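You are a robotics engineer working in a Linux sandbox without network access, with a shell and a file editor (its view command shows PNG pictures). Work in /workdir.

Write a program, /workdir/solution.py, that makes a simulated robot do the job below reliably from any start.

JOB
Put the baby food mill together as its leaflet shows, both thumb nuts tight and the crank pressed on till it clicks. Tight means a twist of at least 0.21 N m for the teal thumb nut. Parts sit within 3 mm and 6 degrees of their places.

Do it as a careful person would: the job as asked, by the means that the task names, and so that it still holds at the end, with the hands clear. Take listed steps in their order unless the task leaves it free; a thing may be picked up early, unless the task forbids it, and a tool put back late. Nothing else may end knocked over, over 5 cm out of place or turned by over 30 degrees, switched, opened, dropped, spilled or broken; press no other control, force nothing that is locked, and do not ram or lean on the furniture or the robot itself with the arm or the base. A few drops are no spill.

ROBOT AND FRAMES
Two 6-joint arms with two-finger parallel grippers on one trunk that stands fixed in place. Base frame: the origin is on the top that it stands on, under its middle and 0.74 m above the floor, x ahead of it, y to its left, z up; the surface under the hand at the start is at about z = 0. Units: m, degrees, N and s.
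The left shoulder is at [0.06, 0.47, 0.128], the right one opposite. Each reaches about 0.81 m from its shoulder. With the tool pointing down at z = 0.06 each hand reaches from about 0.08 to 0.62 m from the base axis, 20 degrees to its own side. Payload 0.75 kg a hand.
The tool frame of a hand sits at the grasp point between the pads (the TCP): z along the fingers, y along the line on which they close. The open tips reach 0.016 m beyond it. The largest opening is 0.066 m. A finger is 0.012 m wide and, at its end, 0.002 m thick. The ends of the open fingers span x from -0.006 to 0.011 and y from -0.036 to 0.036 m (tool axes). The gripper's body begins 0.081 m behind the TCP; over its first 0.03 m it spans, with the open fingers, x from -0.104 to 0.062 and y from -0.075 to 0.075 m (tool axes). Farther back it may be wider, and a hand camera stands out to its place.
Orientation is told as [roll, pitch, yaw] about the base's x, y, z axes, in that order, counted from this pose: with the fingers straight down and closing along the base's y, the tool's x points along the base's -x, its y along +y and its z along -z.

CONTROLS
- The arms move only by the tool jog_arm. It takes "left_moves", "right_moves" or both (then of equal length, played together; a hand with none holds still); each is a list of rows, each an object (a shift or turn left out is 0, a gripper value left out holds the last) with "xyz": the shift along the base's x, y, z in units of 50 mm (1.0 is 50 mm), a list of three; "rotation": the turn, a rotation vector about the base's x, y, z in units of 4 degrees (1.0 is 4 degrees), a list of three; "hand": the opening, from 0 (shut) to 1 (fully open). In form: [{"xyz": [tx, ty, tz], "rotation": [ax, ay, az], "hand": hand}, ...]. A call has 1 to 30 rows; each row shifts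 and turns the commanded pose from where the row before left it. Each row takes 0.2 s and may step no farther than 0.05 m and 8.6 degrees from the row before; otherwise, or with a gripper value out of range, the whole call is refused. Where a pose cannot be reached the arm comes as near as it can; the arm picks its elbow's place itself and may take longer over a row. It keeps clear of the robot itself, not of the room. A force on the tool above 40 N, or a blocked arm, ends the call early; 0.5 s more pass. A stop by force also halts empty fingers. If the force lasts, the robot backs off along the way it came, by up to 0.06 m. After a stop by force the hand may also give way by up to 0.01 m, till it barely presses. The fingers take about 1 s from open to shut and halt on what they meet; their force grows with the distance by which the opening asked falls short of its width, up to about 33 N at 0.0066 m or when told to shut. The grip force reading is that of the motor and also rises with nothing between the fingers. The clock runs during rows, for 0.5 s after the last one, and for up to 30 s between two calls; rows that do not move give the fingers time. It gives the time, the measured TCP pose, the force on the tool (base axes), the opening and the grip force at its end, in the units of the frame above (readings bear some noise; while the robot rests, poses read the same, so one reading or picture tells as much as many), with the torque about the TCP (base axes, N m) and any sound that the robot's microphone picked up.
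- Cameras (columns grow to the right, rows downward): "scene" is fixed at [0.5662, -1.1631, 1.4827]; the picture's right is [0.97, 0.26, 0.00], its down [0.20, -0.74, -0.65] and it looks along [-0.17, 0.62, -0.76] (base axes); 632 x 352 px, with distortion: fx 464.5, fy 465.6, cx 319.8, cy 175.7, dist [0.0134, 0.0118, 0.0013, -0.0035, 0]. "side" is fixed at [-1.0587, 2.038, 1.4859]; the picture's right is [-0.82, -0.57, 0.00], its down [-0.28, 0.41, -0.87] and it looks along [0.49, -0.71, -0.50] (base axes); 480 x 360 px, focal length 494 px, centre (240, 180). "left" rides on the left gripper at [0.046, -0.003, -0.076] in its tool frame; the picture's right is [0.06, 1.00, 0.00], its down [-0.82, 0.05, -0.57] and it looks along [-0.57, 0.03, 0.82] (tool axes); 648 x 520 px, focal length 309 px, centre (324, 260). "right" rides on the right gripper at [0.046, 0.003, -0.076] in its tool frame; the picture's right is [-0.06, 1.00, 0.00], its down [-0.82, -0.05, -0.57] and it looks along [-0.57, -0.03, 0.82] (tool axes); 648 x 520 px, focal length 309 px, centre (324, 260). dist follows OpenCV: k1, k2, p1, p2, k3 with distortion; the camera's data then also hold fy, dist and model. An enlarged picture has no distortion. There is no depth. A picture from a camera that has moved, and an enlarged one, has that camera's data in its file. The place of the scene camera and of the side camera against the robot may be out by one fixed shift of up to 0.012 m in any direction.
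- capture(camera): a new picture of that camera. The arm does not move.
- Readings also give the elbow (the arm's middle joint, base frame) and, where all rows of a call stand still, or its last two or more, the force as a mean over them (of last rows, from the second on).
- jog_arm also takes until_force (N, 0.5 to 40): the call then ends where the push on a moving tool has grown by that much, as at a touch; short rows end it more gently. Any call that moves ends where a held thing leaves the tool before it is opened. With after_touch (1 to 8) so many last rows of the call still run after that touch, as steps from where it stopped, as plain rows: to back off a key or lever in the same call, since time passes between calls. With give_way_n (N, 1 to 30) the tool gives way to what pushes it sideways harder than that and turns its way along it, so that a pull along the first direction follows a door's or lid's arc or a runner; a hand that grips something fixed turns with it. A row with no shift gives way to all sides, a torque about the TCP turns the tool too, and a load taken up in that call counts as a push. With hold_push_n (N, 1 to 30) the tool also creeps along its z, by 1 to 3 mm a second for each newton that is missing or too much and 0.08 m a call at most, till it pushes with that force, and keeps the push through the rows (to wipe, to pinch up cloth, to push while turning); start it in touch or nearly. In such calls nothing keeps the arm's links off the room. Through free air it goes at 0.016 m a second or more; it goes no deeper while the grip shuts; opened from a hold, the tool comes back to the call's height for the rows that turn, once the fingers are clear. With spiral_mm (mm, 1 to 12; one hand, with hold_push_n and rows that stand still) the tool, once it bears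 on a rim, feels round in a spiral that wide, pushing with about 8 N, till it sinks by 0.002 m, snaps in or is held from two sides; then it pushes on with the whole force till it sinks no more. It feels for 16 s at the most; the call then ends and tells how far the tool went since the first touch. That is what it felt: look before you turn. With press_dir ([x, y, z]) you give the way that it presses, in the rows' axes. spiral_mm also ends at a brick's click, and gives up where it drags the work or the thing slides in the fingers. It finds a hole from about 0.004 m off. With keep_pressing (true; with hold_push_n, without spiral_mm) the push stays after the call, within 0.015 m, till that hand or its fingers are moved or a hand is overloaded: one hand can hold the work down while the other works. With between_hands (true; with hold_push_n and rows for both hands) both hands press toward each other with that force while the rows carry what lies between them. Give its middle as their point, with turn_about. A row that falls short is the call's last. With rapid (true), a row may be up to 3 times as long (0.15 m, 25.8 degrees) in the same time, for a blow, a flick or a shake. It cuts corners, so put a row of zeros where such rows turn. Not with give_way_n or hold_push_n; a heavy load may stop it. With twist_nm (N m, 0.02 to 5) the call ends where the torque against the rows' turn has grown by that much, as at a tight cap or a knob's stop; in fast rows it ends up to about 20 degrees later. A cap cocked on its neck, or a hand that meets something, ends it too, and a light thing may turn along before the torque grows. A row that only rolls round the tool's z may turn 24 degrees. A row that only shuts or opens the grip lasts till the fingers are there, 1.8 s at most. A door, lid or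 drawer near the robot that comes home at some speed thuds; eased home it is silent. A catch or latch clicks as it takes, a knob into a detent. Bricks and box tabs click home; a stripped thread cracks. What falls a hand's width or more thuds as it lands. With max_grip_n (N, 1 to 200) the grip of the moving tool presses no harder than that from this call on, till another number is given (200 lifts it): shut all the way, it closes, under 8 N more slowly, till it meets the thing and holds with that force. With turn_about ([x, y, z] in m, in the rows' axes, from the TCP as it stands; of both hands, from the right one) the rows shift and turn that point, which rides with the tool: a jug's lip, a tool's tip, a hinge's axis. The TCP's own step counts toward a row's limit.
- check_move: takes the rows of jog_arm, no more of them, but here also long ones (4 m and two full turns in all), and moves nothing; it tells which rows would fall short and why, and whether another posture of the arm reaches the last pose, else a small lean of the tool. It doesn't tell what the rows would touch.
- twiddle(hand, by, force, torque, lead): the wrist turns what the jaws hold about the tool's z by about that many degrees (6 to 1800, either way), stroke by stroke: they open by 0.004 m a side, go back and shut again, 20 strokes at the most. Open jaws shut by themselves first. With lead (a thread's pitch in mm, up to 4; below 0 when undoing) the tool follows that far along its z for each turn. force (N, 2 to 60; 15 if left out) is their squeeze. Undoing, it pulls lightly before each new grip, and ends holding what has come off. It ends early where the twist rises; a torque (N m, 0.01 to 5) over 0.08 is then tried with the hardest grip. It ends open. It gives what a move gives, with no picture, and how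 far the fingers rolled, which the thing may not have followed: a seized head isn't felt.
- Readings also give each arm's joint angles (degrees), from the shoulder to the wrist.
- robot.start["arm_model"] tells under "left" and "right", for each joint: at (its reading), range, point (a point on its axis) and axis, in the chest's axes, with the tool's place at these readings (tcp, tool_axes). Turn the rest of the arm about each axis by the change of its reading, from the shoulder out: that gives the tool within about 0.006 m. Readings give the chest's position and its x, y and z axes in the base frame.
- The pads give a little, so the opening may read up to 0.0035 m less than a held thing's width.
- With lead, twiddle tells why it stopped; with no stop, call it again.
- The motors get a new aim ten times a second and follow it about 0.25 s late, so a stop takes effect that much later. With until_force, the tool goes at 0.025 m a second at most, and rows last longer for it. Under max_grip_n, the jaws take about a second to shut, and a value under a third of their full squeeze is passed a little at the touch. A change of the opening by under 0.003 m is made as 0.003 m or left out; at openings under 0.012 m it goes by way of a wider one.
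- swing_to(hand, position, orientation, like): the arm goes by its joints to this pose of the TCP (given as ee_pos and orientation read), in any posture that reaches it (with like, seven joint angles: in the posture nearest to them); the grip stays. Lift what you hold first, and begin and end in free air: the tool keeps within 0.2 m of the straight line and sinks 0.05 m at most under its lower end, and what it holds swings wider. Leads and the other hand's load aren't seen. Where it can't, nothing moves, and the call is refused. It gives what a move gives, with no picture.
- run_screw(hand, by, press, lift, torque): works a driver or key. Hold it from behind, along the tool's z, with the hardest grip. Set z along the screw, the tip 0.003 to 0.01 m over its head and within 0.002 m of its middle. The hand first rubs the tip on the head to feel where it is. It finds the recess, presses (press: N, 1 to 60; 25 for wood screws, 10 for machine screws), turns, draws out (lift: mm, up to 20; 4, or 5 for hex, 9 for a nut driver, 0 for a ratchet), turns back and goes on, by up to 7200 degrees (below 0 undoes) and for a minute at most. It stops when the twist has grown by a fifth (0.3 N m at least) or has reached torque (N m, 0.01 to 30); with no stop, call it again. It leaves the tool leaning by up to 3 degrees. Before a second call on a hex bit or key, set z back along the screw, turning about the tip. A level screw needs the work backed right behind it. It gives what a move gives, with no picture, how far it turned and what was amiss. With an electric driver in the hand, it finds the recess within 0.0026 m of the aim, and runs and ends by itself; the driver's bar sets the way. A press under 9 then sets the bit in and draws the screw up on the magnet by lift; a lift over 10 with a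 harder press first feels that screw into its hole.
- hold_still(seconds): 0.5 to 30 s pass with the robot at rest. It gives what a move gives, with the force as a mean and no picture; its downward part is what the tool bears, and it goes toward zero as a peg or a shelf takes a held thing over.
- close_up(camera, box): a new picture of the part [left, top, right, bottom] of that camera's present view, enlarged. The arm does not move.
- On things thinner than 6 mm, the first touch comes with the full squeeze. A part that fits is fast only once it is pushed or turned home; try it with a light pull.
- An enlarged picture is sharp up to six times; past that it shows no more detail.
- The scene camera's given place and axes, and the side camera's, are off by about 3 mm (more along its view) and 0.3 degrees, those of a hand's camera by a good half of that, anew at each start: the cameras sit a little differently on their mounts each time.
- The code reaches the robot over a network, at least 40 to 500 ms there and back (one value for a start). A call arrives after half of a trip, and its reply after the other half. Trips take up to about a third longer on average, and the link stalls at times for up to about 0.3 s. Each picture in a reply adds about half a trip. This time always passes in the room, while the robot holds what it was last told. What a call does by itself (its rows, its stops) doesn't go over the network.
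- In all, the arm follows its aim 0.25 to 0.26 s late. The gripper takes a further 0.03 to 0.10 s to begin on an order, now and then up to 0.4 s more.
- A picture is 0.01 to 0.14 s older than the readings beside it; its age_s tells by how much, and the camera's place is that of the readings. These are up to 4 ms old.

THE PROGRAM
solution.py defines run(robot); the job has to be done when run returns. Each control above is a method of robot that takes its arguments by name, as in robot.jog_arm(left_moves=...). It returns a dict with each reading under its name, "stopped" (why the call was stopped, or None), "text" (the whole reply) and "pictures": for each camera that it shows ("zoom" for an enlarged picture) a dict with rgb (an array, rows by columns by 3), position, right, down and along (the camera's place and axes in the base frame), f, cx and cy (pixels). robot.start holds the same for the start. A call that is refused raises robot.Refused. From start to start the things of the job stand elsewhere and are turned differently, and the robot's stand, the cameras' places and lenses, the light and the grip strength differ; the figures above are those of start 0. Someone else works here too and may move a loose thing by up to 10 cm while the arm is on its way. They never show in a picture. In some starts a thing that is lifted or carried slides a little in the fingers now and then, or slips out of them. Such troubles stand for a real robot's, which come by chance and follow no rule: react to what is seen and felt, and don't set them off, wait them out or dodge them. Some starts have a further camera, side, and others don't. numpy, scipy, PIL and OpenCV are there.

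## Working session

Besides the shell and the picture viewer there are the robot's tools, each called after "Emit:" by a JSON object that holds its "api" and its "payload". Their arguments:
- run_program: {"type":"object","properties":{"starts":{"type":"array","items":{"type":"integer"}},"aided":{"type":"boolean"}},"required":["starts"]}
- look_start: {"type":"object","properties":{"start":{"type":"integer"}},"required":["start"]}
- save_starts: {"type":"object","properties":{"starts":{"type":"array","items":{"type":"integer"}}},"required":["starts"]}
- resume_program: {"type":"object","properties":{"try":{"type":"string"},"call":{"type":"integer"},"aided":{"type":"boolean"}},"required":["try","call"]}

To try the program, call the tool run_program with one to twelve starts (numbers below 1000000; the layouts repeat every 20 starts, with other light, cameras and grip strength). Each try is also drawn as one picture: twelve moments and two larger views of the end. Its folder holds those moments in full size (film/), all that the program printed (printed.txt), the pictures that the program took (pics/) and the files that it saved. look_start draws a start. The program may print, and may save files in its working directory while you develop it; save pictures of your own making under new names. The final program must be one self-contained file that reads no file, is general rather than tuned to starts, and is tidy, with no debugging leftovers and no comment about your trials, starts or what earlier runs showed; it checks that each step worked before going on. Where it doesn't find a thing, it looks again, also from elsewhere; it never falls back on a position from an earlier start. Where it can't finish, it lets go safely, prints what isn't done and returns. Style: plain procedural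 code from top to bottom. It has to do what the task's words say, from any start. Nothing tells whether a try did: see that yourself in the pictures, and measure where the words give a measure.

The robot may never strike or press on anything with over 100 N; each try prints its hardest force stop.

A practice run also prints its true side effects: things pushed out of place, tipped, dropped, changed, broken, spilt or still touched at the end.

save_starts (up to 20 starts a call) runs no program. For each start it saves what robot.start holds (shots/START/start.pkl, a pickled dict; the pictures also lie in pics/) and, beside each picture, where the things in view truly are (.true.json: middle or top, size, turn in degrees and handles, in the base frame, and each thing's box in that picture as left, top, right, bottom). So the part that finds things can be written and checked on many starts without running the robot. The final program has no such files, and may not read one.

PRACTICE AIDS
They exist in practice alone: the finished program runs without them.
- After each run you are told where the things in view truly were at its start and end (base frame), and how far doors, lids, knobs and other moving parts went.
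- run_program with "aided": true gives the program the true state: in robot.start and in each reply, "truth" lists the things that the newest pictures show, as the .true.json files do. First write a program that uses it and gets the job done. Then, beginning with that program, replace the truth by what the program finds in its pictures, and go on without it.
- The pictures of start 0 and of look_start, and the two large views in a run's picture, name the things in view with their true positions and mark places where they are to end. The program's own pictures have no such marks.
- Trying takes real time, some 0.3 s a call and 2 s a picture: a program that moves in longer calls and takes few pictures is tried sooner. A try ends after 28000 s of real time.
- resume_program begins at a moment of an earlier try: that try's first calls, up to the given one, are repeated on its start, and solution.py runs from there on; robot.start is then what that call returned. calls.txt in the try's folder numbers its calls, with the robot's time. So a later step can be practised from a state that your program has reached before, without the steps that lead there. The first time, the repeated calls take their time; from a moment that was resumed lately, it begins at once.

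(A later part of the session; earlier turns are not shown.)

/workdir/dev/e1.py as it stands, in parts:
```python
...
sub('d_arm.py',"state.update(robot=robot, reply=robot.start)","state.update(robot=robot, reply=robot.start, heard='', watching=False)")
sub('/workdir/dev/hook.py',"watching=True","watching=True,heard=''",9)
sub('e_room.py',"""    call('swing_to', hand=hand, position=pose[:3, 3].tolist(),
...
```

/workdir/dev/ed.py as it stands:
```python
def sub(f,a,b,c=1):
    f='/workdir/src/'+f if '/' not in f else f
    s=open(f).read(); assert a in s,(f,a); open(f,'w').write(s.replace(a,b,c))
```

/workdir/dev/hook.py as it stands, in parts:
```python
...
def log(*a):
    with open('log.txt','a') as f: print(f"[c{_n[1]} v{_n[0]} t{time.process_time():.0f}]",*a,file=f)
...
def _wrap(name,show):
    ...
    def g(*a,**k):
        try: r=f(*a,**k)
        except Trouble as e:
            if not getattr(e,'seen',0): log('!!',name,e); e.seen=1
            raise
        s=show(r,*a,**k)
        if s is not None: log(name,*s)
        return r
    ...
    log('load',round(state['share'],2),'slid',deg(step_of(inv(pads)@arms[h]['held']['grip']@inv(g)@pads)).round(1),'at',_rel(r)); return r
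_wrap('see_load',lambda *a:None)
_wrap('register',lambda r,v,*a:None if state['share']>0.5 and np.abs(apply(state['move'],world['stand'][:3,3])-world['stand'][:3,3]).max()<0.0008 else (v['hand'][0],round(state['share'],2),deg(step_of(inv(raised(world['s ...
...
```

Emit:
{"api": "run_program", "payload": {"starts": [42,43,49,50,57,52,53,41,44,47,48,55]}}

```text
start 42: the program crashed; ended at 125 s after 73 calls; force stops 0; side effects: mill cup is still touched; picture: runs/037_start42/film.png
truly, at the start (base frame, m): food mill stand middle [0.245, 0.02, 0.077], turned -90.0 degrees; green catch cup middle [0.22, 0.22, 0.028], turned -90.0 degrees; orange mill hopper middle [0.367, 0.338, 0.033], turned -85.0 degrees; sieve disc middle [0.358, -0.204, 0.013], turned 136.0 degrees; yellow mill paddle middle [0.434, -0.373, 0.038], turned -102.0 degrees; green spacer sleeve middle [0.311, -0.348, 0.017], turned 45.0 degrees; cream mill bridge middle [0.21, -0.235, 0.01], turned -90.0 degrees; teal thumb nut middle [0.073, -0.293, 0.008], turned 34.0 degrees; teal thumb nut middle [0.261, -0.315, 0.012], turned 170.0 degrees; red mill crank middle [0.21, 0.38, 0.017], turned 91.0 degrees; paddle tray middle [0.285, -0.235, 0.01], turned -90.0 degrees; food mill leaflet middle [0.546, 0.174, 0.133], turned -89.0 degrees; hopper tray middle [0.285, 0.275, 0.01], turned -90.0 degrees
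truly, at the end (base frame, m): food mill stand middle [0.245, 0.02, 0.077], turned -90.0 degrees; green catch cup middle [0.246, 0.019, 0.042], turned -90.0 degrees; orange mill hopper middle [0.367, 0.338, 0.033], turned -85.0 degrees; sieve disc middle [0.358, -0.204, 0.013], turned 136.0 degrees; yellow mill paddle middle [0.434, -0.373, 0.038], turned -102.0 degrees; green spacer sleeve middle [0.311, -0.348, 0.017], turned 45.0 degrees; cream mill bridge middle [0.21, -0.235, 0.01], turned -90.0 degrees; teal thumb nut middle [0.073, -0.293, 0.008], turned 34.0 degrees; teal thumb nut middle [0.261, -0.315, 0.012], turned 170.0 degrees; red mill crank middle [0.21, 0.38, 0.017], turned 91.0 degrees; paddle tray middle [0.285, -0.235, 0.01], turned -90.0 degrees; hopper tray middle [0.285, 0.275, 0.01], turned -90.0 degrees; food mill leaflet middle [0.546, 0.174, 0.133], turned -89.0 degrees; birch play board middle [0.245, 0.02, -0.365], turned 90.0 degrees
Traceback (most recent call last):
  File "/workdir/src/k_job.py", line 109, in run
    assemble(steps)
    ~~~~~~~~^^^^^^^
  File "/workdir/src/k_job.py", line 96, in assemble
    hand = put_on(kind, x)
  File "<string>", line 67, in put_on
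  File "/workdir/src/k_job.py", line 58, in put_on
    insert(hand, kind, x)
    ~~~~~~^^^^^^^^^^^^^^^
  File "<string>", line 25, in g
  File "/workdir/src/i_fit.py", line 116, in insert
    if see_load(hand, both_views(hand, kind, goal), strict=False)[2, 3] - goal[2, 3] < 4.5 * MM:
       ~~~~~~~~^^^^^^^^^^^^^^^^^^^^^^^^^^^^^^^^^^^^^^^^^^^^^^^^^^
  File "<string>", line 29, in g
TypeError: <lambda>() got an unexpected keyword argument 'strict'

start 43: the program crashed; ended at 139 s after 78 calls; force stops 0; side effects: mill cup is still touched; picture: runs/037_start43/film.png
truly, at the start (base frame, m): food mill stand middle [0.295, 0.07, 0.077], turned -90.0 degrees; green catch cup middle [0.27, 0.27, 0.028], turned -90.0 degrees; orange mill hopper middle [0.385, 0.325, 0.033], turned -90.0 degrees; sieve disc middle [0.405, -0.13, 0.013], turned -90.0 degrees; yellow mill paddle middle [0.47, -0.299, 0.038], turned 45.0 degrees; green spacer sleeve middle [0.223, -0.13, 0.016], turned -89.0 degrees; cream mill bridge middle [0.311, -0.261, 0.01], turned -18.0 degrees; teal thumb nut middle [0.301, -0.188, 0.012], turned -113.0 degrees; teal thumb nut middle [0.302, -0.359, 0.008], turned 135.0 degrees; red mill crank middle [0.253, 0.365, 0.014], turned 88.0 degrees; paddle tray middle [0.335, -0.185, 0.01], turned -90.0 degrees; hopper tray middle [0.335, 0.325, 0.01], turned -90.0 degrees; food mill leaflet middle [0.599, 0.18, 0.133], turned -93.0 degrees
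truly, at the end (base frame, m): food mill stand middle [0.295, 0.07, 0.077], turned -90.0 degrees; green catch cup middle [0.296, 0.068, 0.042], turned -90.0 degrees; orange mill hopper middle [0.385, 0.325, 0.033], turned -90.0 degrees; sieve disc middle [0.405, -0.13, 0.013], turned -90.0 degrees; yellow mill paddle middle [0.47, -0.299, 0.038], turned 45.0 degrees; green spacer sleeve middle [0.223, -0.13, 0.016], turned -89.0 degrees; cream mill bridge middle [0.311, -0.261, 0.01], turned -18.0 degrees; teal thumb nut middle [0.301, -0.188, 0.012], turned -113.0 degrees; teal thumb nut middle [0.302, -0.359, 0.008], turned 135.0 degrees; red mill crank middle [0.253, 0.365, 0.014], turned 88.0 degrees; paddle tray middle [0.335, -0.185, 0.01], turned -90.0 degrees; hopper tray middle [0.335, 0.325, 0.01], turned -90.0 degrees; food mill leaflet middle [0.599, 0.18, 0.133], turned -93.0 degrees; birch play board middle [0.295, 0.07, -0.365], turned 90.0 degrees; small cog tray middle [0.295, 0.37, -0.264], turned 90.0 degrees
Traceback (most recent call last):
  File "/workdir/src/k_job.py", line 109, in run
    assemble(steps)
    ~~~~~~~~^^^^^^^
  File "/workdir/src/k_job.py", line 96, in assemble
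    hand = put_on(kind, x)
  File "<string>", line 67, in put_on
  File "/workdir/src/k_job.py", line 58, in put_on
    insert(hand, kind, x)
    ~~~~~~^^^^^^^^^^^^^^^
  File "<string>", line 25, in g
  File "/workdir/src/i_fit.py", line 116, in insert
    if see_load(hand, both_views(hand, kind, goal), strict=False)[2, 3] - goal[2, 3] < 4.5 * MM:
       ~~~~~~~~^^^^^^^^^^^^^^^^^^^^^^^^^^^^^^^^^^^^^^^^^^^^^^^^^^
  File "<string>", line 29, in g
TypeError: <lambda>() got an unexpected keyword argument 'strict'

start 49: the program crashed; ended at 128 s after 73 calls; force stops 0; side effects: mill cup is still touched; picture: runs/037_start49/film.png
truly, at the start (base frame, m): food mill stand middle [0.295, 0.07, 0.077], turned -90.0 degrees; green catch cup middle [0.27, 0.27, 0.028], turned -90.0 degrees; orange mill hopper middle [0.385, 0.325, 0.033], turned -90.0 degrees; sieve disc middle [0.405, -0.13, 0.013], turned -90.0 degrees; yellow mill paddle middle [0.407, -0.321, 0.009], turned 79.0 degrees; green spacer sleeve middle [0.433, -0.274, 0.016], turned -55.0 degrees; cream mill bridge middle [0.26, -0.185, 0.01], turned -90.0 degrees; teal thumb nut middle [0.33, -0.185, 0.012], turned -90.0 degrees; teal thumb nut middle [0.301, -0.339, 0.008], turned -59.0 degrees; red mill crank middle [0.279, 0.444, 0.016], turned -107.0 degrees; paddle tray middle [0.335, -0.185, 0.01], turned -90.0 degrees; food mill leaflet middle [0.577, 0.18, 0.133], turned -90.0 degrees; hopper tray middle [0.335, 0.325, 0.01], turned -90.0 degrees
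truly, at the end (base frame, m): food mill stand middle [0.295, 0.07, 0.077], turned -90.0 degrees; green catch cup middle [0.294, 0.069, 0.042], turned -90.0 degrees; orange mill hopper middle [0.385, 0.325, 0.033], turned -90.0 degrees; sieve disc middle [0.405, -0.13, 0.013], turned -90.0 degrees; yellow mill paddle middle [0.407, -0.321, 0.009], turned 79.0 degrees; green spacer sleeve middle [0.433, -0.274, 0.016], turned -55.0 degrees; cream mill bridge middle [0.26, -0.185, 0.01], turned -90.0 degrees; teal thumb nut middle [0.33, -0.185, 0.012], turned -90.0 degrees; teal thumb nut middle [0.301, -0.339, 0.008], turned -59.0 degrees; red mill crank middle [0.279, 0.444, 0.016], turned -107.0 degrees; paddle tray middle [0.335, -0.185, 0.01], turned -90.0 degrees; hopper tray middle [0.335, 0.325, 0.01], turned -90.0 degrees; food mill leaflet middle [0.577, 0.18, 0.133], turned -90.0 degrees
Traceback (most recent call last):
  File "/workdir/src/k_job.py", line 109, in run
    assemble(steps)
    ~~~~~~~~^^^^^^^
  File "/workdir/src/k_job.py", line 96, in assemble
    hand = put_on(kind, x)
  File "<string>", line 67, in put_on
  File "/workdir/src/k_job.py", line 58, in put_on
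    insert(hand, kind, x)
    ~~~~~~^^^^^^^^^^^^^^^
  File "<string>", line 25, in g
  File "/workdir/src/i_fit.py", line 116, in insert
    if see_load(hand, both_views(hand, kind, goal), strict=False)[2, 3] - goal[2, 3] < 4.5 * MM:
       ~~~~~~~~^^^^^^^^^^^^^^^^^^^^^^^^^^^^^^^^^^^^^^^^^^^^^^^^^^
  File "<string>", line 29, in g
TypeError: <lambda>() got an unexpected keyword argument 'strict'

start 50: the program crashed; ended at 145 s after 71 calls; force stops 0; side effects: mill cup is still touched; picture: runs/037_start50/film.png
truly, at the start (base frame, m): food mill stand middle [0.245, 0.02, 0.077], turned -90.0 degrees; green catch cup middle [0.22, 0.22, 0.028], turned -90.0 degrees; orange mill hopper middle [0.335, 0.275, 0.033], turned -90.0 degrees; sieve disc middle [0.355, -0.18, 0.013], turned -90.0 degrees; yellow mill paddle middle [0.426, -0.344, 0.007], turned -31.0 degrees; green spacer sleeve middle [0.36, -0.25, 0.016], turned 38.0 degrees; cream mill bridge middle [0.21, -0.235, 0.01], turned -90.0 degrees; teal thumb nut middle [0.28, -0.383, 0.008], turned -171.0 degrees; teal thumb nut middle [0.28, -0.295, 0.012], turned -90.0 degrees; red mill crank middle [0.229, 0.435, 0.01], turned -163.0 degrees; paddle tray middle [0.285, -0.235, 0.01], turned -90.0 degrees; food mill leaflet middle [0.533, 0.149, 0.133], turned -90.0 degrees; hopper tray middle [0.285, 0.275, 0.01], turned -90.0 degrees
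truly, at the end (base frame, m): food mill stand middle [0.245, 0.02, 0.077], turned -90.0 degrees; green catch cup middle [0.245, 0.019, 0.042], turned -90.0 degrees; orange mill hopper middle [0.335, 0.275, 0.033], turned -90.0 degrees; sieve disc middle [0.355, -0.18, 0.013], turned -90.0 degrees; yellow mill paddle middle [0.426, -0.344, 0.007], turned -31.0 degrees; green spacer sleeve middle [0.36, -0.25, 0.016], turned 38.0 degrees; cream mill bridge middle [0.21, -0.235, 0.01], turned -90.0 degrees; teal thumb nut middle [0.28, -0.383, 0.008], turned -171.0 degrees; teal thumb nut middle [0.28, -0.295, 0.012], turned -90.0 degrees; red mill crank middle [0.229, 0.435, 0.01], turned -163.0 degrees; paddle tray middle [0.285, -0.235, 0.01], turned -90.0 degrees; hopper tray middle [0.285, 0.275, 0.01], turned -90.0 degrees; food mill leaflet middle [0.533, 0.149, 0.133], turned -90.0 degrees
Traceback (most recent call last):
  File "/workdir/src/k_job.py", line 109, in run
    assemble(steps)
    ~~~~~~~~^^^^^^^
  File "/workdir/src/k_job.py", line 96, in assemble
    hand = put_on(kind, x)
  File "<string>", line 67, in put_on
  File "/workdir/src/k_job.py", line 58, in put_on
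    insert(hand, kind, x)
    ~~~~~~^^^^^^^^^^^^^^^
  File "<string>", line 25, in g
  File "/workdir/src/i_fit.py", line 116, in insert
    if see_load(hand, both_views(hand, kind, goal), strict=False)[2, 3] - goal[2, 3] < 4.5 * MM:
       ~~~~~~~~^^^^^^^^^^^^^^^^^^^^^^^^^^^^^^^^^^^^^^^^^^^^^^^^^^
  File "<string>", line 29, in g
TypeError: <lambda>() got an unexpected keyword argument 'strict'

start 57: the program crashed; ended at 143 s after 71 calls; force stops 0; side effects: mill cup is still touched; picture: runs/037_start57/film.png
truly, at the start (base frame, m): food mill stand middle [0.295, 0.07, 0.077], turned -90.0 degrees; green catch cup middle [0.27, 0.27, 0.028], turned -90.0 degrees; orange mill hopper middle [0.385, 0.325, 0.033], turned -90.0 degrees; sieve disc middle [0.429, -0.16, 0.013], turned 76.0 degrees; yellow mill paddle middle [0.497, -0.353, 0.007], turned 32.0 degrees; green spacer sleeve middle [0.386, -0.224, 0.016], turned -92.0 degrees; cream mill bridge middle [0.294, -0.276, 0.01], turned 176.0 degrees; teal thumb nut middle [0.33, -0.185, 0.012], turned -90.0 degrees; teal thumb nut middle [0.307, -0.333, 0.008], turned -63.0 degrees; red mill crank middle [0.27, 0.379, 0.027], turned -90.0 degrees; paddle tray middle [0.335, -0.185, 0.01], turned -90.0 degrees; food mill leaflet middle [0.578, 0.216, 0.133], turned -90.0 degrees; hopper tray middle [0.335, 0.325, 0.01], turned -90.0 degrees
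truly, at the end (base frame, m): food mill stand middle [0.295, 0.07, 0.077], turned -90.0 degrees; green catch cup middle [0.295, 0.07, 0.042], turned -90.0 degrees; orange mill hopper middle [0.385, 0.325, 0.033], turned -90.0 degrees; sieve disc middle [0.429, -0.16, 0.013], turned 76.0 degrees; yellow mill paddle middle [0.497, -0.353, 0.007], turned 32.0 degrees; green spacer sleeve middle [0.386, -0.224, 0.016], turned -92.0 degrees; cream mill bridge middle [0.294, -0.276, 0.01], turned 176.0 degrees; teal thumb nut middle [0.33, -0.185, 0.012], turned -90.0 degrees; teal thumb nut middle [0.307, -0.333, 0.008], turned -63.0 degrees; red mill crank middle [0.27, 0.379, 0.027], turned -90.0 degrees; paddle tray middle [0.335, -0.185, 0.01], turned -90.0 degrees; hopper tray middle [0.335, 0.325, 0.01], turned -90.0 degrees; food mill leaflet middle [0.578, 0.216, 0.133], turned -90.0 degrees
Traceback (most recent call last):
  File "/workdir/src/k_job.py", line 109, in run
    assemble(steps)
    ~~~~~~~~^^^^^^^
  File "/workdir/src/k_job.py", line 96, in assemble
    hand = put_on(kind, x)
  File "<string>", line 67, in put_on
  File "/workdir/src/k_job.py", line 58, in put_on
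    insert(hand, kind, x)
    ~~~~~~^^^^^^^^^^^^^^^
  File "<string>", line 25, in g
  File "/workdir/src/i_fit.py", line 116, in insert
    if see_load(hand, both_views(hand, kind, goal), strict=False)[2, 3] - goal[2, 3] < 4.5 * MM:
       ~~~~~~~~^^^^^^^^^^^^^^^^^^^^^^^^^^^^^^^^^^^^^^^^^^^^^^^^^^
  File "<string>", line 29, in g
TypeError: <lambda>() got an unexpected keyword argument 'strict'

start 52: the program crashed; ended at 141 s after 73 calls; force stops 0; side effects: mill cup is still touched; picture: runs/037_start52/film.png
truly, at the start (base frame, m): food mill stand middle [0.295, 0.07, 0.077], turned -90.0 degrees; green catch cup middle [0.294, 0.474, 0.024], turned -10.0 degrees; orange mill hopper middle [0.385, 0.325, 0.033], turned -90.0 degrees; sieve disc middle [0.405, -0.13, 0.013], turned -90.0 degrees; yellow mill paddle middle [0.471, -0.249, 0.036], turned 7.0 degrees; green spacer sleeve middle [0.432, -0.338, 0.012], turned 152.0 degrees; cream mill bridge middle [0.26, -0.185, 0.01], turned -90.0 degrees; teal thumb nut middle [0.155, -0.175, 0.008], turned -122.0 degrees; teal thumb nut middle [0.295, -0.337, 0.008], turned -112.0 degrees; red mill crank middle [0.25, 0.385, 0.014], turned 49.0 degrees; paddle tray middle [0.335, -0.185, 0.01], turned -90.0 degrees; food mill leaflet middle [0.594, 0.187, 0.133], turned -92.0 degrees; hopper tray middle [0.335, 0.325, 0.01], turned -90.0 degrees
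truly, at the end (base frame, m): food mill stand middle [0.295, 0.07, 0.077], turned -90.0 degrees; green catch cup middle [0.295, 0.07, 0.042], turned -57.0 degrees; orange mill hopper middle [0.385, 0.325, 0.033], turned -90.0 degrees; sieve disc middle [0.405, -0.13, 0.013], turned -90.0 degrees; yellow mill paddle middle [0.471, -0.249, 0.036], turned 7.0 degrees; green spacer sleeve middle [0.432, -0.338, 0.012], turned 152.0 degrees; cream mill bridge middle [0.26, -0.185, 0.01], turned -90.0 degrees; teal thumb nut middle [0.155, -0.175, 0.008], turned -122.0 degrees; teal thumb nut middle [0.295, -0.337, 0.008], turned -112.0 degrees; red mill crank middle [0.25, 0.385, 0.014], turned 49.0 degrees; paddle tray middle [0.335, -0.185, 0.01], turned -90.0 degrees; hopper tray middle [0.335, 0.325, 0.01], turned -90.0 degrees; food mill leaflet middle [0.594, 0.187, 0.133], turned -92.0 degrees; birch play board middle [0.295, 0.07, -0.365], turned 90.0 degrees
Traceback (most recent call last):
  File "/workdir/src/k_job.py", line 109, in run
    assemble(steps)
    ~~~~~~~~^^^^^^^
  File "/workdir/src/k_job.py", line 96, in assemble
    hand = put_on(kind, x)
  File "<string>", line 67, in put_on
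  File "/workdir/src/k_job.py", line 58, in put_on
    insert(hand, kind, x)
    ~~~~~~^^^^^^^^^^^^^^^
  File "<string>", line 25, in g
  File "/workdir/src/i_fit.py", line 116, in insert
    if see_load(hand, both_views(hand, kind, goal), strict=False)[2, 3] - goal[2, 3] < 4.5 * MM:
       ~~~~~~~~^^^^^^^^^^^^^^^^^^^^^^^^^^^^^^^^^^^^^^^^^^^^^^^^^^
  File "<string>", line 29, in g
TypeError: <lambda>() got an unexpected keyword argument 'strict'

start 53: the program crashed; ended at 136 s after 75 calls; force stops 0; side effects: mill cup is still touched; picture: runs/037_start53/film.png
truly, at the start (base frame, m): food mill stand middle [0.245, 0.02, 0.077], turned -90.0 degrees; green catch cup middle [0.225, 0.24, 0.028], turned -90.0 degrees; orange mill hopper middle [0.34, 0.295, 0.033], turned -90.0 degrees; sieve disc middle [0.355, -0.18, 0.013], turned -90.0 degrees; yellow mill paddle middle [0.385, -0.282, 0.042], turned 130.0 degrees; green spacer sleeve middle [0.292, -0.224, 0.016], turned 120.0 degrees; cream mill bridge middle [0.064, -0.233, 0.006], turned 76.0 degrees; teal thumb nut middle [0.242, -0.383, 0.008], turned -105.0 degrees; teal thumb nut middle [0.198, -0.251, 0.012], turned -134.0 degrees; red mill crank middle [0.225, 0.349, 0.027], turned -90.0 degrees; paddle tray middle [0.285, -0.235, 0.01], turned -90.0 degrees; food mill leaflet middle [0.534, 0.128, 0.133], turned -90.0 degrees; hopper tray middle [0.29, 0.295, 0.01], turned -90.0 degrees
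truly, at the end (base frame, m): food mill stand middle [0.245, 0.02, 0.077], turned -90.0 degrees; green catch cup middle [0.245, 0.019, 0.042], turned -89.0 degrees; orange mill hopper middle [0.34, 0.295, 0.033], turned -90.0 degrees; sieve disc middle [0.355, -0.18, 0.013], turned -90.0 degrees; yellow mill paddle middle [0.385, -0.282, 0.042], turned 130.0 degrees; green spacer sleeve middle [0.292, -0.224, 0.016], turned 120.0 degrees; cream mill bridge middle [0.064, -0.233, 0.006], turned 76.0 degrees; teal thumb nut middle [0.242, -0.383, 0.008], turned -105.0 degrees; teal thumb nut middle [0.198, -0.251, 0.012], turned -134.0 degrees; red mill crank middle [0.225, 0.349, 0.027], turned -90.0 degrees; paddle tray middle [0.285, -0.235, 0.01], turned -90.0 degrees; hopper tray middle [0.29, 0.295, 0.01], turned -90.0 degrees; food mill leaflet middle [0.534, 0.128, 0.133], turned -90.0 degrees
Traceback (most recent call last):
  File "/workdir/src/k_job.py", line 109, in run
    assemble(steps)
    ~~~~~~~~^^^^^^^
  File "/workdir/src/k_job.py", line 96, in assemble
    hand = put_on(kind, x)
  File "<string>", line 67, in put_on
  File "/workdir/src/k_job.py", line 58, in put_on
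    insert(hand, kind, x)
    ~~~~~~^^^^^^^^^^^^^^^
  File "<string>", line 25, in g
  File "/workdir/src/i_fit.py", line 116, in insert
    if see_load(hand, both_views(hand, kind, goal), strict=False)[2, 3] - goal[2, 3] < 4.5 * MM:
       ~~~~~~~~^^^^^^^^^^^^^^^^^^^^^^^^^^^^^^^^^^^^^^^^^^^^^^^^^^
  File "<string>", line 29, in g
TypeError: <lambda>() got an unexpected keyword argument 'strict'

start 41: the program crashed; ended at 128 s after 73 calls; force stops 0; side effects: mill cup is still touched; picture: runs/037_start41/film.png
truly, at the start (base frame, m): food mill stand middle [0.295, 0.02, 0.077], turned -90.0 degrees; green catch cup middle [0.277, 0.432, 0.024], turned -123.0 degrees; orange mill hopper middle [0.385, 0.275, 0.033], turned -90.0 degrees; sieve disc middle [0.367, -0.259, 0.013], turned -88.0 degrees; yellow mill paddle middle [0.413, -0.385, 0.038], turned -96.0 degrees; green spacer sleeve middle [0.396, -0.325, 0.016], turned -18.0 degrees; cream mill bridge middle [0.26, -0.235, 0.01], turned -90.0 degrees; teal thumb nut middle [0.106, -0.264, 0.008], turned 98.0 degrees; teal thumb nut middle [0.321, -0.37, 0.008], turned 167.0 degrees; red mill crank middle [0.22, 0.31, 0.017], turned -161.0 degrees; paddle tray middle [0.335, -0.235, 0.01], turned -90.0 degrees; hopper tray middle [0.335, 0.275, 0.01], turned -90.0 degrees; food mill leaflet middle [0.588, 0.139, 0.133], turned -88.0 degrees
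truly, at the end (base frame, m): food mill stand middle [0.295, 0.02, 0.077], turned -90.0 degrees; green catch cup middle [0.295, 0.019, 0.042], turned 174.0 degrees; orange mill hopper middle [0.385, 0.275, 0.033], turned -90.0 degrees; sieve disc middle [0.367, -0.259, 0.013], turned -88.0 degrees; yellow mill paddle middle [0.413, -0.385, 0.038], turned -96.0 degrees; green spacer sleeve middle [0.396, -0.325, 0.016], turned -18.0 degrees; cream mill bridge middle [0.26, -0.235, 0.01], turned -90.0 degrees; teal thumb nut middle [0.106, -0.264, 0.008], turned 98.0 degrees; teal thumb nut middle [0.321, -0.37, 0.008], turned 167.0 degrees; red mill crank middle [0.22, 0.31, 0.017], turned -161.0 degrees; paddle tray middle [0.335, -0.235, 0.01], turned -90.0 degrees; hopper tray middle [0.335, 0.275, 0.01], turned -90.0 degrees; food mill leaflet middle [0.588, 0.139, 0.133], turned -88.0 degrees
Traceback (most recent call last):
  File "/workdir/src/k_job.py", line 109, in run
    assemble(steps)
    ~~~~~~~~^^^^^^^
  File "/workdir/src/k_job.py", line 96, in assemble
    hand = put_on(kind, x)
  File "<string>", line 67, in put_on
  File "/workdir/src/k_job.py", line 58, in put_on
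    insert(hand, kind, x)
    ~~~~~~^^^^^^^^^^^^^^^
  File "<string>", line 25, in g
  File "/workdir/src/i_fit.py", line 116, in insert
    if see_load(hand, both_views(hand, kind, goal), strict=False)[2, 3] - goal[2, 3] < 4.5 * MM:
       ~~~~~~~~^^^^^^^^^^^^^^^^^^^^^^^^^^^^^^^^^^^^^^^^^^^^^^^^^^
  File "<string>", line 29, in g
TypeError: <lambda>() got an unexpected keyword argument 'strict'

start 44: the program crashed; ended at 143 s after 71 calls; force stops 0; side effects: mill cup is still touched; picture: runs/037_start44/film.png
truly, at the start (base frame, m): food mill stand middle [0.295, 0.07, 0.077], turned -90.0 degrees; green catch cup middle [0.277, 0.479, 0.024], turned -114.0 degrees; orange mill hopper middle [0.385, 0.325, 0.033], turned -90.0 degrees; sieve disc middle [0.405, -0.13, 0.013], turned -90.0 degrees; yellow mill paddle middle [0.462, -0.349, 0.038], turned -69.0 degrees; green spacer sleeve middle [0.372, -0.243, 0.016], turned -74.0 degrees; cream mill bridge middle [0.26, -0.185, 0.01], turned -90.0 degrees; teal thumb nut middle [0.33, -0.185, 0.012], turned -90.0 degrees; teal thumb nut middle [0.301, -0.33, 0.008], turned 118.0 degrees; red mill crank middle [0.23, 0.371, 0.014], turned -72.0 degrees; paddle tray middle [0.335, -0.185, 0.01], turned -90.0 degrees; food mill leaflet middle [0.608, 0.194, 0.133], turned -91.0 degrees; hopper tray middle [0.335, 0.325, 0.01], turned -90.0 degrees
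truly, at the end (base frame, m): food mill stand middle [0.295, 0.07, 0.077], turned -90.0 degrees; green catch cup middle [0.295, 0.07, 0.042], turned -162.0 degrees; orange mill hopper middle [0.385, 0.325, 0.033], turned -90.0 degrees; sieve disc middle [0.405, -0.13, 0.013], turned -90.0 degrees; yellow mill paddle middle [0.462, -0.349, 0.038], turned -69.0 degrees; green spacer sleeve middle [0.372, -0.243, 0.016], turned -74.0 degrees; cream mill bridge middle [0.26, -0.185, 0.01], turned -90.0 degrees; teal thumb nut middle [0.33, -0.185, 0.012], turned -90.0 degrees; teal thumb nut middle [0.301, -0.33, 0.008], turned 118.0 degrees; red mill crank middle [0.23, 0.371, 0.014], turned -72.0 degrees; paddle tray middle [0.335, -0.185, 0.01], turned -90.0 degrees; hopper tray middle [0.335, 0.325, 0.01], turned -90.0 degrees; food mill leaflet middle [0.608, 0.194, 0.133], turned -91.0 degrees
Traceback (most recent call last):
  File "/workdir/src/k_job.py", line 109, in run
    assemble(steps)
    ~~~~~~~~^^^^^^^
  File "/workdir/src/k_job.py", line 96, in assemble
    hand = put_on(kind, x)
  File "<string>", line 67, in put_on
  File "/workdir/src/k_job.py", line 58, in put_on
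    insert(hand, kind, x)
    ~~~~~~^^^^^^^^^^^^^^^
  File "<string>", line 25, in g
  File "/workdir/src/i_fit.py", line 116, in insert
    if see_load(hand, both_views(hand, kind, goal), strict=False)[2, 3] - goal[2, 3] < 4.5 * MM:
       ~~~~~~~~^^^^^^^^^^^^^^^^^^^^^^^^^^^^^^^^^^^^^^^^^^^^^^^^^^
  File "<string>", line 29, in g
TypeError: <lambda>() got an unexpected keyword argument 'strict'

start 47: the program crashed; ended at 172 s after 76 calls; force stops 0; side effects: mill cup is still touched; picture: runs/037_start47/film.png
truly, at the start (base frame, m): food mill stand middle [0.245, 0.02, 0.077], turned -90.0 degrees; green catch cup middle [0.22, 0.22, 0.028], turned -90.0 degrees; orange mill hopper middle [0.335, 0.275, 0.033], turned -90.0 degrees; sieve disc middle [0.355, -0.18, 0.013], turned -90.0 degrees; yellow mill paddle middle [0.382, -0.314, 0.042], turned -119.0 degrees; green spacer sleeve middle [0.317, -0.289, 0.016], turned 135.0 degrees; cream mill bridge middle [0.21, -0.235, 0.01], turned -90.0 degrees; teal thumb nut middle [0.262, -0.315, 0.012], turned -44.0 degrees; red mill crank middle [0.181, 0.348, 0.014], turned -87.0 degrees; food mill leaflet middle [0.543, 0.17, 0.133], turned -87.0 degrees; paddle tray middle [0.285, -0.235, 0.01], turned -90.0 degrees; hopper tray middle [0.285, 0.275, 0.01], turned -90.0 degrees
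truly, at the end (base frame, m): food mill stand middle [0.245, 0.02, 0.077], turned -90.0 degrees; green catch cup middle [0.246, 0.018, 0.042], turned -90.0 degrees; orange mill hopper middle [0.335, 0.275, 0.033], turned -90.0 degrees; sieve disc middle [0.355, -0.18, 0.013], turned -90.0 degrees; yellow mill paddle middle [0.382, -0.314, 0.042], turned -119.0 degrees; cream mill bridge middle [0.21, -0.235, 0.01], turned -90.0 degrees; teal thumb nut middle [0.28, -0.235, 0.012], turned -90.0 degrees; red mill crank middle [0.181, 0.348, 0.014], turned -87.0 degrees; paddle tray middle [0.285, -0.235, 0.01], turned -90.0 degrees; hopper tray middle [0.285, 0.275, 0.01], turned -90.0 degrees; food mill leaflet middle [0.543, 0.17, 0.133], turned -87.0 degrees; birch play board middle [0.245, 0.02, -0.365], turned 90.0 degrees
Traceback (most recent call last):
  File "/workdir/src/k_job.py", line 109, in run
    assemble(steps)
    ~~~~~~~~^^^^^^^
  File "/workdir/src/k_job.py", line 96, in assemble
    hand = put_on(kind, x)
  File "<string>", line 67, in put_on
  File "/workdir/src/k_job.py", line 58, in put_on
    insert(hand, kind, x)
    ~~~~~~^^^^^^^^^^^^^^^
  File "<string>", line 25, in g
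  File "/workdir/src/i_fit.py", line 116, in insert
    if see_load(hand, both_views(hand, kind, goal), strict=False)[2, 3] - goal[2, 3] < 4.5 * MM:
       ~~~~~~~~^^^^^^^^^^^^^^^^^^^^^^^^^^^^^^^^^^^^^^^^^^^^^^^^^^
  File "<string>", line 29, in g
TypeError: <lambda>() got an unexpected keyword argument 'strict'

start 48: the program crashed; ended at 139 s after 76 calls; force stops 0; side effects: mill cup is still touched; picture: runs/037_start48/film.png
truly, at the start (base frame, m): food mill stand middle [0.295, 0.07, 0.077], turned -90.0 degrees; green catch cup middle [0.27, 0.27, 0.028], turned -90.0 degrees; orange mill hopper middle [0.385, 0.325, 0.033], turned -90.0 degrees; sieve disc middle [0.388, -0.128, 0.013], turned -171.0 degrees; yellow mill paddle middle [0.435, -0.216, 0.042], turned 125.0 degrees; green spacer sleeve middle [0.391, -0.328, 0.012], turned -159.0 degrees; cream mill bridge middle [0.26, -0.185, 0.01], turned -90.0 degrees; teal thumb nut middle [0.237, -0.331, 0.008], turned -180.0 degrees; teal thumb nut middle [0.128, -0.195, 0.008], turned 37.0 degrees; red mill crank middle [0.221, 0.449, 0.015], turned -42.0 degrees; paddle tray middle [0.335, -0.185, 0.01], turned -90.0 degrees; hopper tray middle [0.335, 0.325, 0.01], turned -90.0 degrees; food mill leaflet middle [0.59, 0.242, 0.133], turned -94.0 degrees
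truly, at the end (base frame, m): food mill stand middle [0.295, 0.07, 0.077], turned -90.0 degrees; green catch cup middle [0.296, 0.069, 0.042], turned -90.0 degrees; orange mill hopper middle [0.385, 0.325, 0.033], turned -90.0 degrees; sieve disc middle [0.388, -0.128, 0.013], turned -171.0 degrees; yellow mill paddle middle [0.435, -0.216, 0.042], turned 125.0 degrees; cream mill bridge middle [0.26, -0.185, 0.01], turned -90.0 degrees; teal thumb nut middle [0.237, -0.331, 0.008], turned -180.0 degrees; teal thumb nut middle [0.128, -0.195, 0.008], turned 37.0 degrees; red mill crank middle [0.221, 0.449, 0.015], turned -42.0 degrees; paddle tray middle [0.335, -0.185, 0.01], turned -90.0 degrees; hopper tray middle [0.335, 0.325, 0.01], turned -90.0 degrees; food mill leaflet middle [0.59, 0.242, 0.133], turned -94.0 degrees; birch play board middle [0.295, 0.07, -0.365], turned 90.0 degrees
Traceback (most recent call last):
  File "/workdir/src/k_job.py", line 109, in run
    assemble(steps)
    ~~~~~~~~^^^^^^^
  File "/workdir/src/k_job.py", line 96, in assemble
    hand = put_on(kind, x)
  File "<string>", line 67, in put_on
  File "/workdir/src/k_job.py", line 58, in put_on
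    insert(hand, kind, x)
    ~~~~~~^^^^^^^^^^^^^^^
  File "<string>", line 25, in g
  File "/workdir/src/i_fit.py", line 116, in insert
    if see_load(hand, both_views(hand, kind, goal), strict=False)[2, 3] - goal[2, 3] < 4.5 * MM:
       ~~~~~~~~^^^^^^^^^^^^^^^^^^^^^^^^^^^^^^^^^^^^^^^^^^^^^^^^^^
  File "<string>", line 29, in g
TypeError: <lambda>() got an unexpected keyword argument 'strict'

start 55: the program crashed; ended at 150 s after 83 calls; force stops 0; side effects: mill cup is still touched; picture: runs/037_start55/film.png
truly, at the start (base frame, m): food mill stand middle [0.245, 0.02, 0.077], turned -90.0 degrees; green catch cup middle [0.22, 0.22, 0.028], turned -90.0 degrees; orange mill hopper middle [0.364, 0.272, 0.033], turned -84.0 degrees; sieve disc middle [0.317, -0.384, 0.009], turned 75.0 degrees; yellow mill paddle middle [0.353, -0.182, 0.042], turned -8.0 degrees; green spacer sleeve middle [0.402, -0.28, 0.016], turned 117.0 degrees; cream mill bridge middle [0.21, -0.235, 0.01], turned -90.0 degrees; teal thumb nut middle [0.28, -0.235, 0.012], turned -90.0 degrees; teal thumb nut middle [0.056, -0.226, 0.008], turned -27.0 degrees; red mill crank middle [0.18, 0.313, 0.017], turned 152.0 degrees; food mill leaflet middle [0.537, 0.148, 0.133], turned -89.0 degrees; paddle tray middle [0.285, -0.235, 0.01], turned -90.0 degrees; hopper tray middle [0.285, 0.275, 0.01], turned -90.0 degrees
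truly, at the end (base frame, m): food mill stand middle [0.245, 0.02, 0.077], turned -90.0 degrees; green catch cup middle [0.246, 0.019, 0.042], turned -90.0 degrees; orange mill hopper middle [0.364, 0.272, 0.033], turned -84.0 degrees; sieve disc middle [0.317, -0.384, 0.009], turned 75.0 degrees; yellow mill paddle middle [0.353, -0.182, 0.042], turned -8.0 degrees; green spacer sleeve middle [0.402, -0.28, 0.016], turned 117.0 degrees; cream mill bridge middle [0.21, -0.235, 0.01], turned -90.0 degrees; teal thumb nut middle [0.28, -0.235, 0.012], turned -90.0 degrees; teal thumb nut middle [0.056, -0.226, 0.008], turned -27.0 degrees; red mill crank middle [0.18, 0.313, 0.017], turned 152.0 degrees; paddle tray middle [0.285, -0.235, 0.01], turned -90.0 degrees; hopper tray middle [0.285, 0.275, 0.01], turned -90.0 degrees; food mill leaflet middle [0.537, 0.148, 0.133], turned -89.0 degrees
Traceback (most recent call last):
  File "/workdir/src/k_job.py", line 109, in run
    assemble(steps)
    ~~~~~~~~^^^^^^^
  File "/workdir/src/k_job.py", line 96, in assemble
    hand = put_on(kind, x)
  File "<string>", line 67, in put_on
  File "/workdir/src/k_job.py", line 58, in put_on
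    insert(hand, kind, x)
    ~~~~~~^^^^^^^^^^^^^^^
  File "<string>", line 25, in g
  File "/workdir/src/i_fit.py", line 116, in insert
    if see_load(hand, both_views(hand, kind, goal), strict=False)[2, 3] - goal[2, 3] < 4.5 * MM:
       ~~~~~~~~^^^^^^^^^^^^^^^^^^^^^^^^^^^^^^^^^^^^^^^^^^^^^^^^^^
  File "<string>", line 29, in g
TypeError: <lambda>() got an unexpected keyword argument 'strict'
```

```bash
cd /workdir; python - <<'E'
exec(open('dev/ed.py').read())
H='/workdir/dev/hook.py'
sub(H,"_wrap('see_load',lambda *a:None)","_wrap('see_load',lambda *a,**k:None)")
sub(H,"        s=show(r,*a,**k)\n","        try: s=show(r,*a,**k)\n        except Exception as e: s=('SHOWFAIL',repr(e))\n")
open(H,'a').write('''_run=run
def run(robot):
    import traceback
    try: _run(robot)
    except Exception as e:
        log('PRINT CRASH',repr(e),traceback.format_exc()); raise SystemExit('CRASH '+repr(e))
''')
E
rm -rf runs/037*/v*.pkl runs/0[0-2]*/v*.pkl; python -c "import pyflakes" 2>&1
```

```text
Traceback (most recent call last):
  File "<string>", line 1, in <module>
    import pyflakes
ModuleNotFoundError: No module named 'pyflakes'
```

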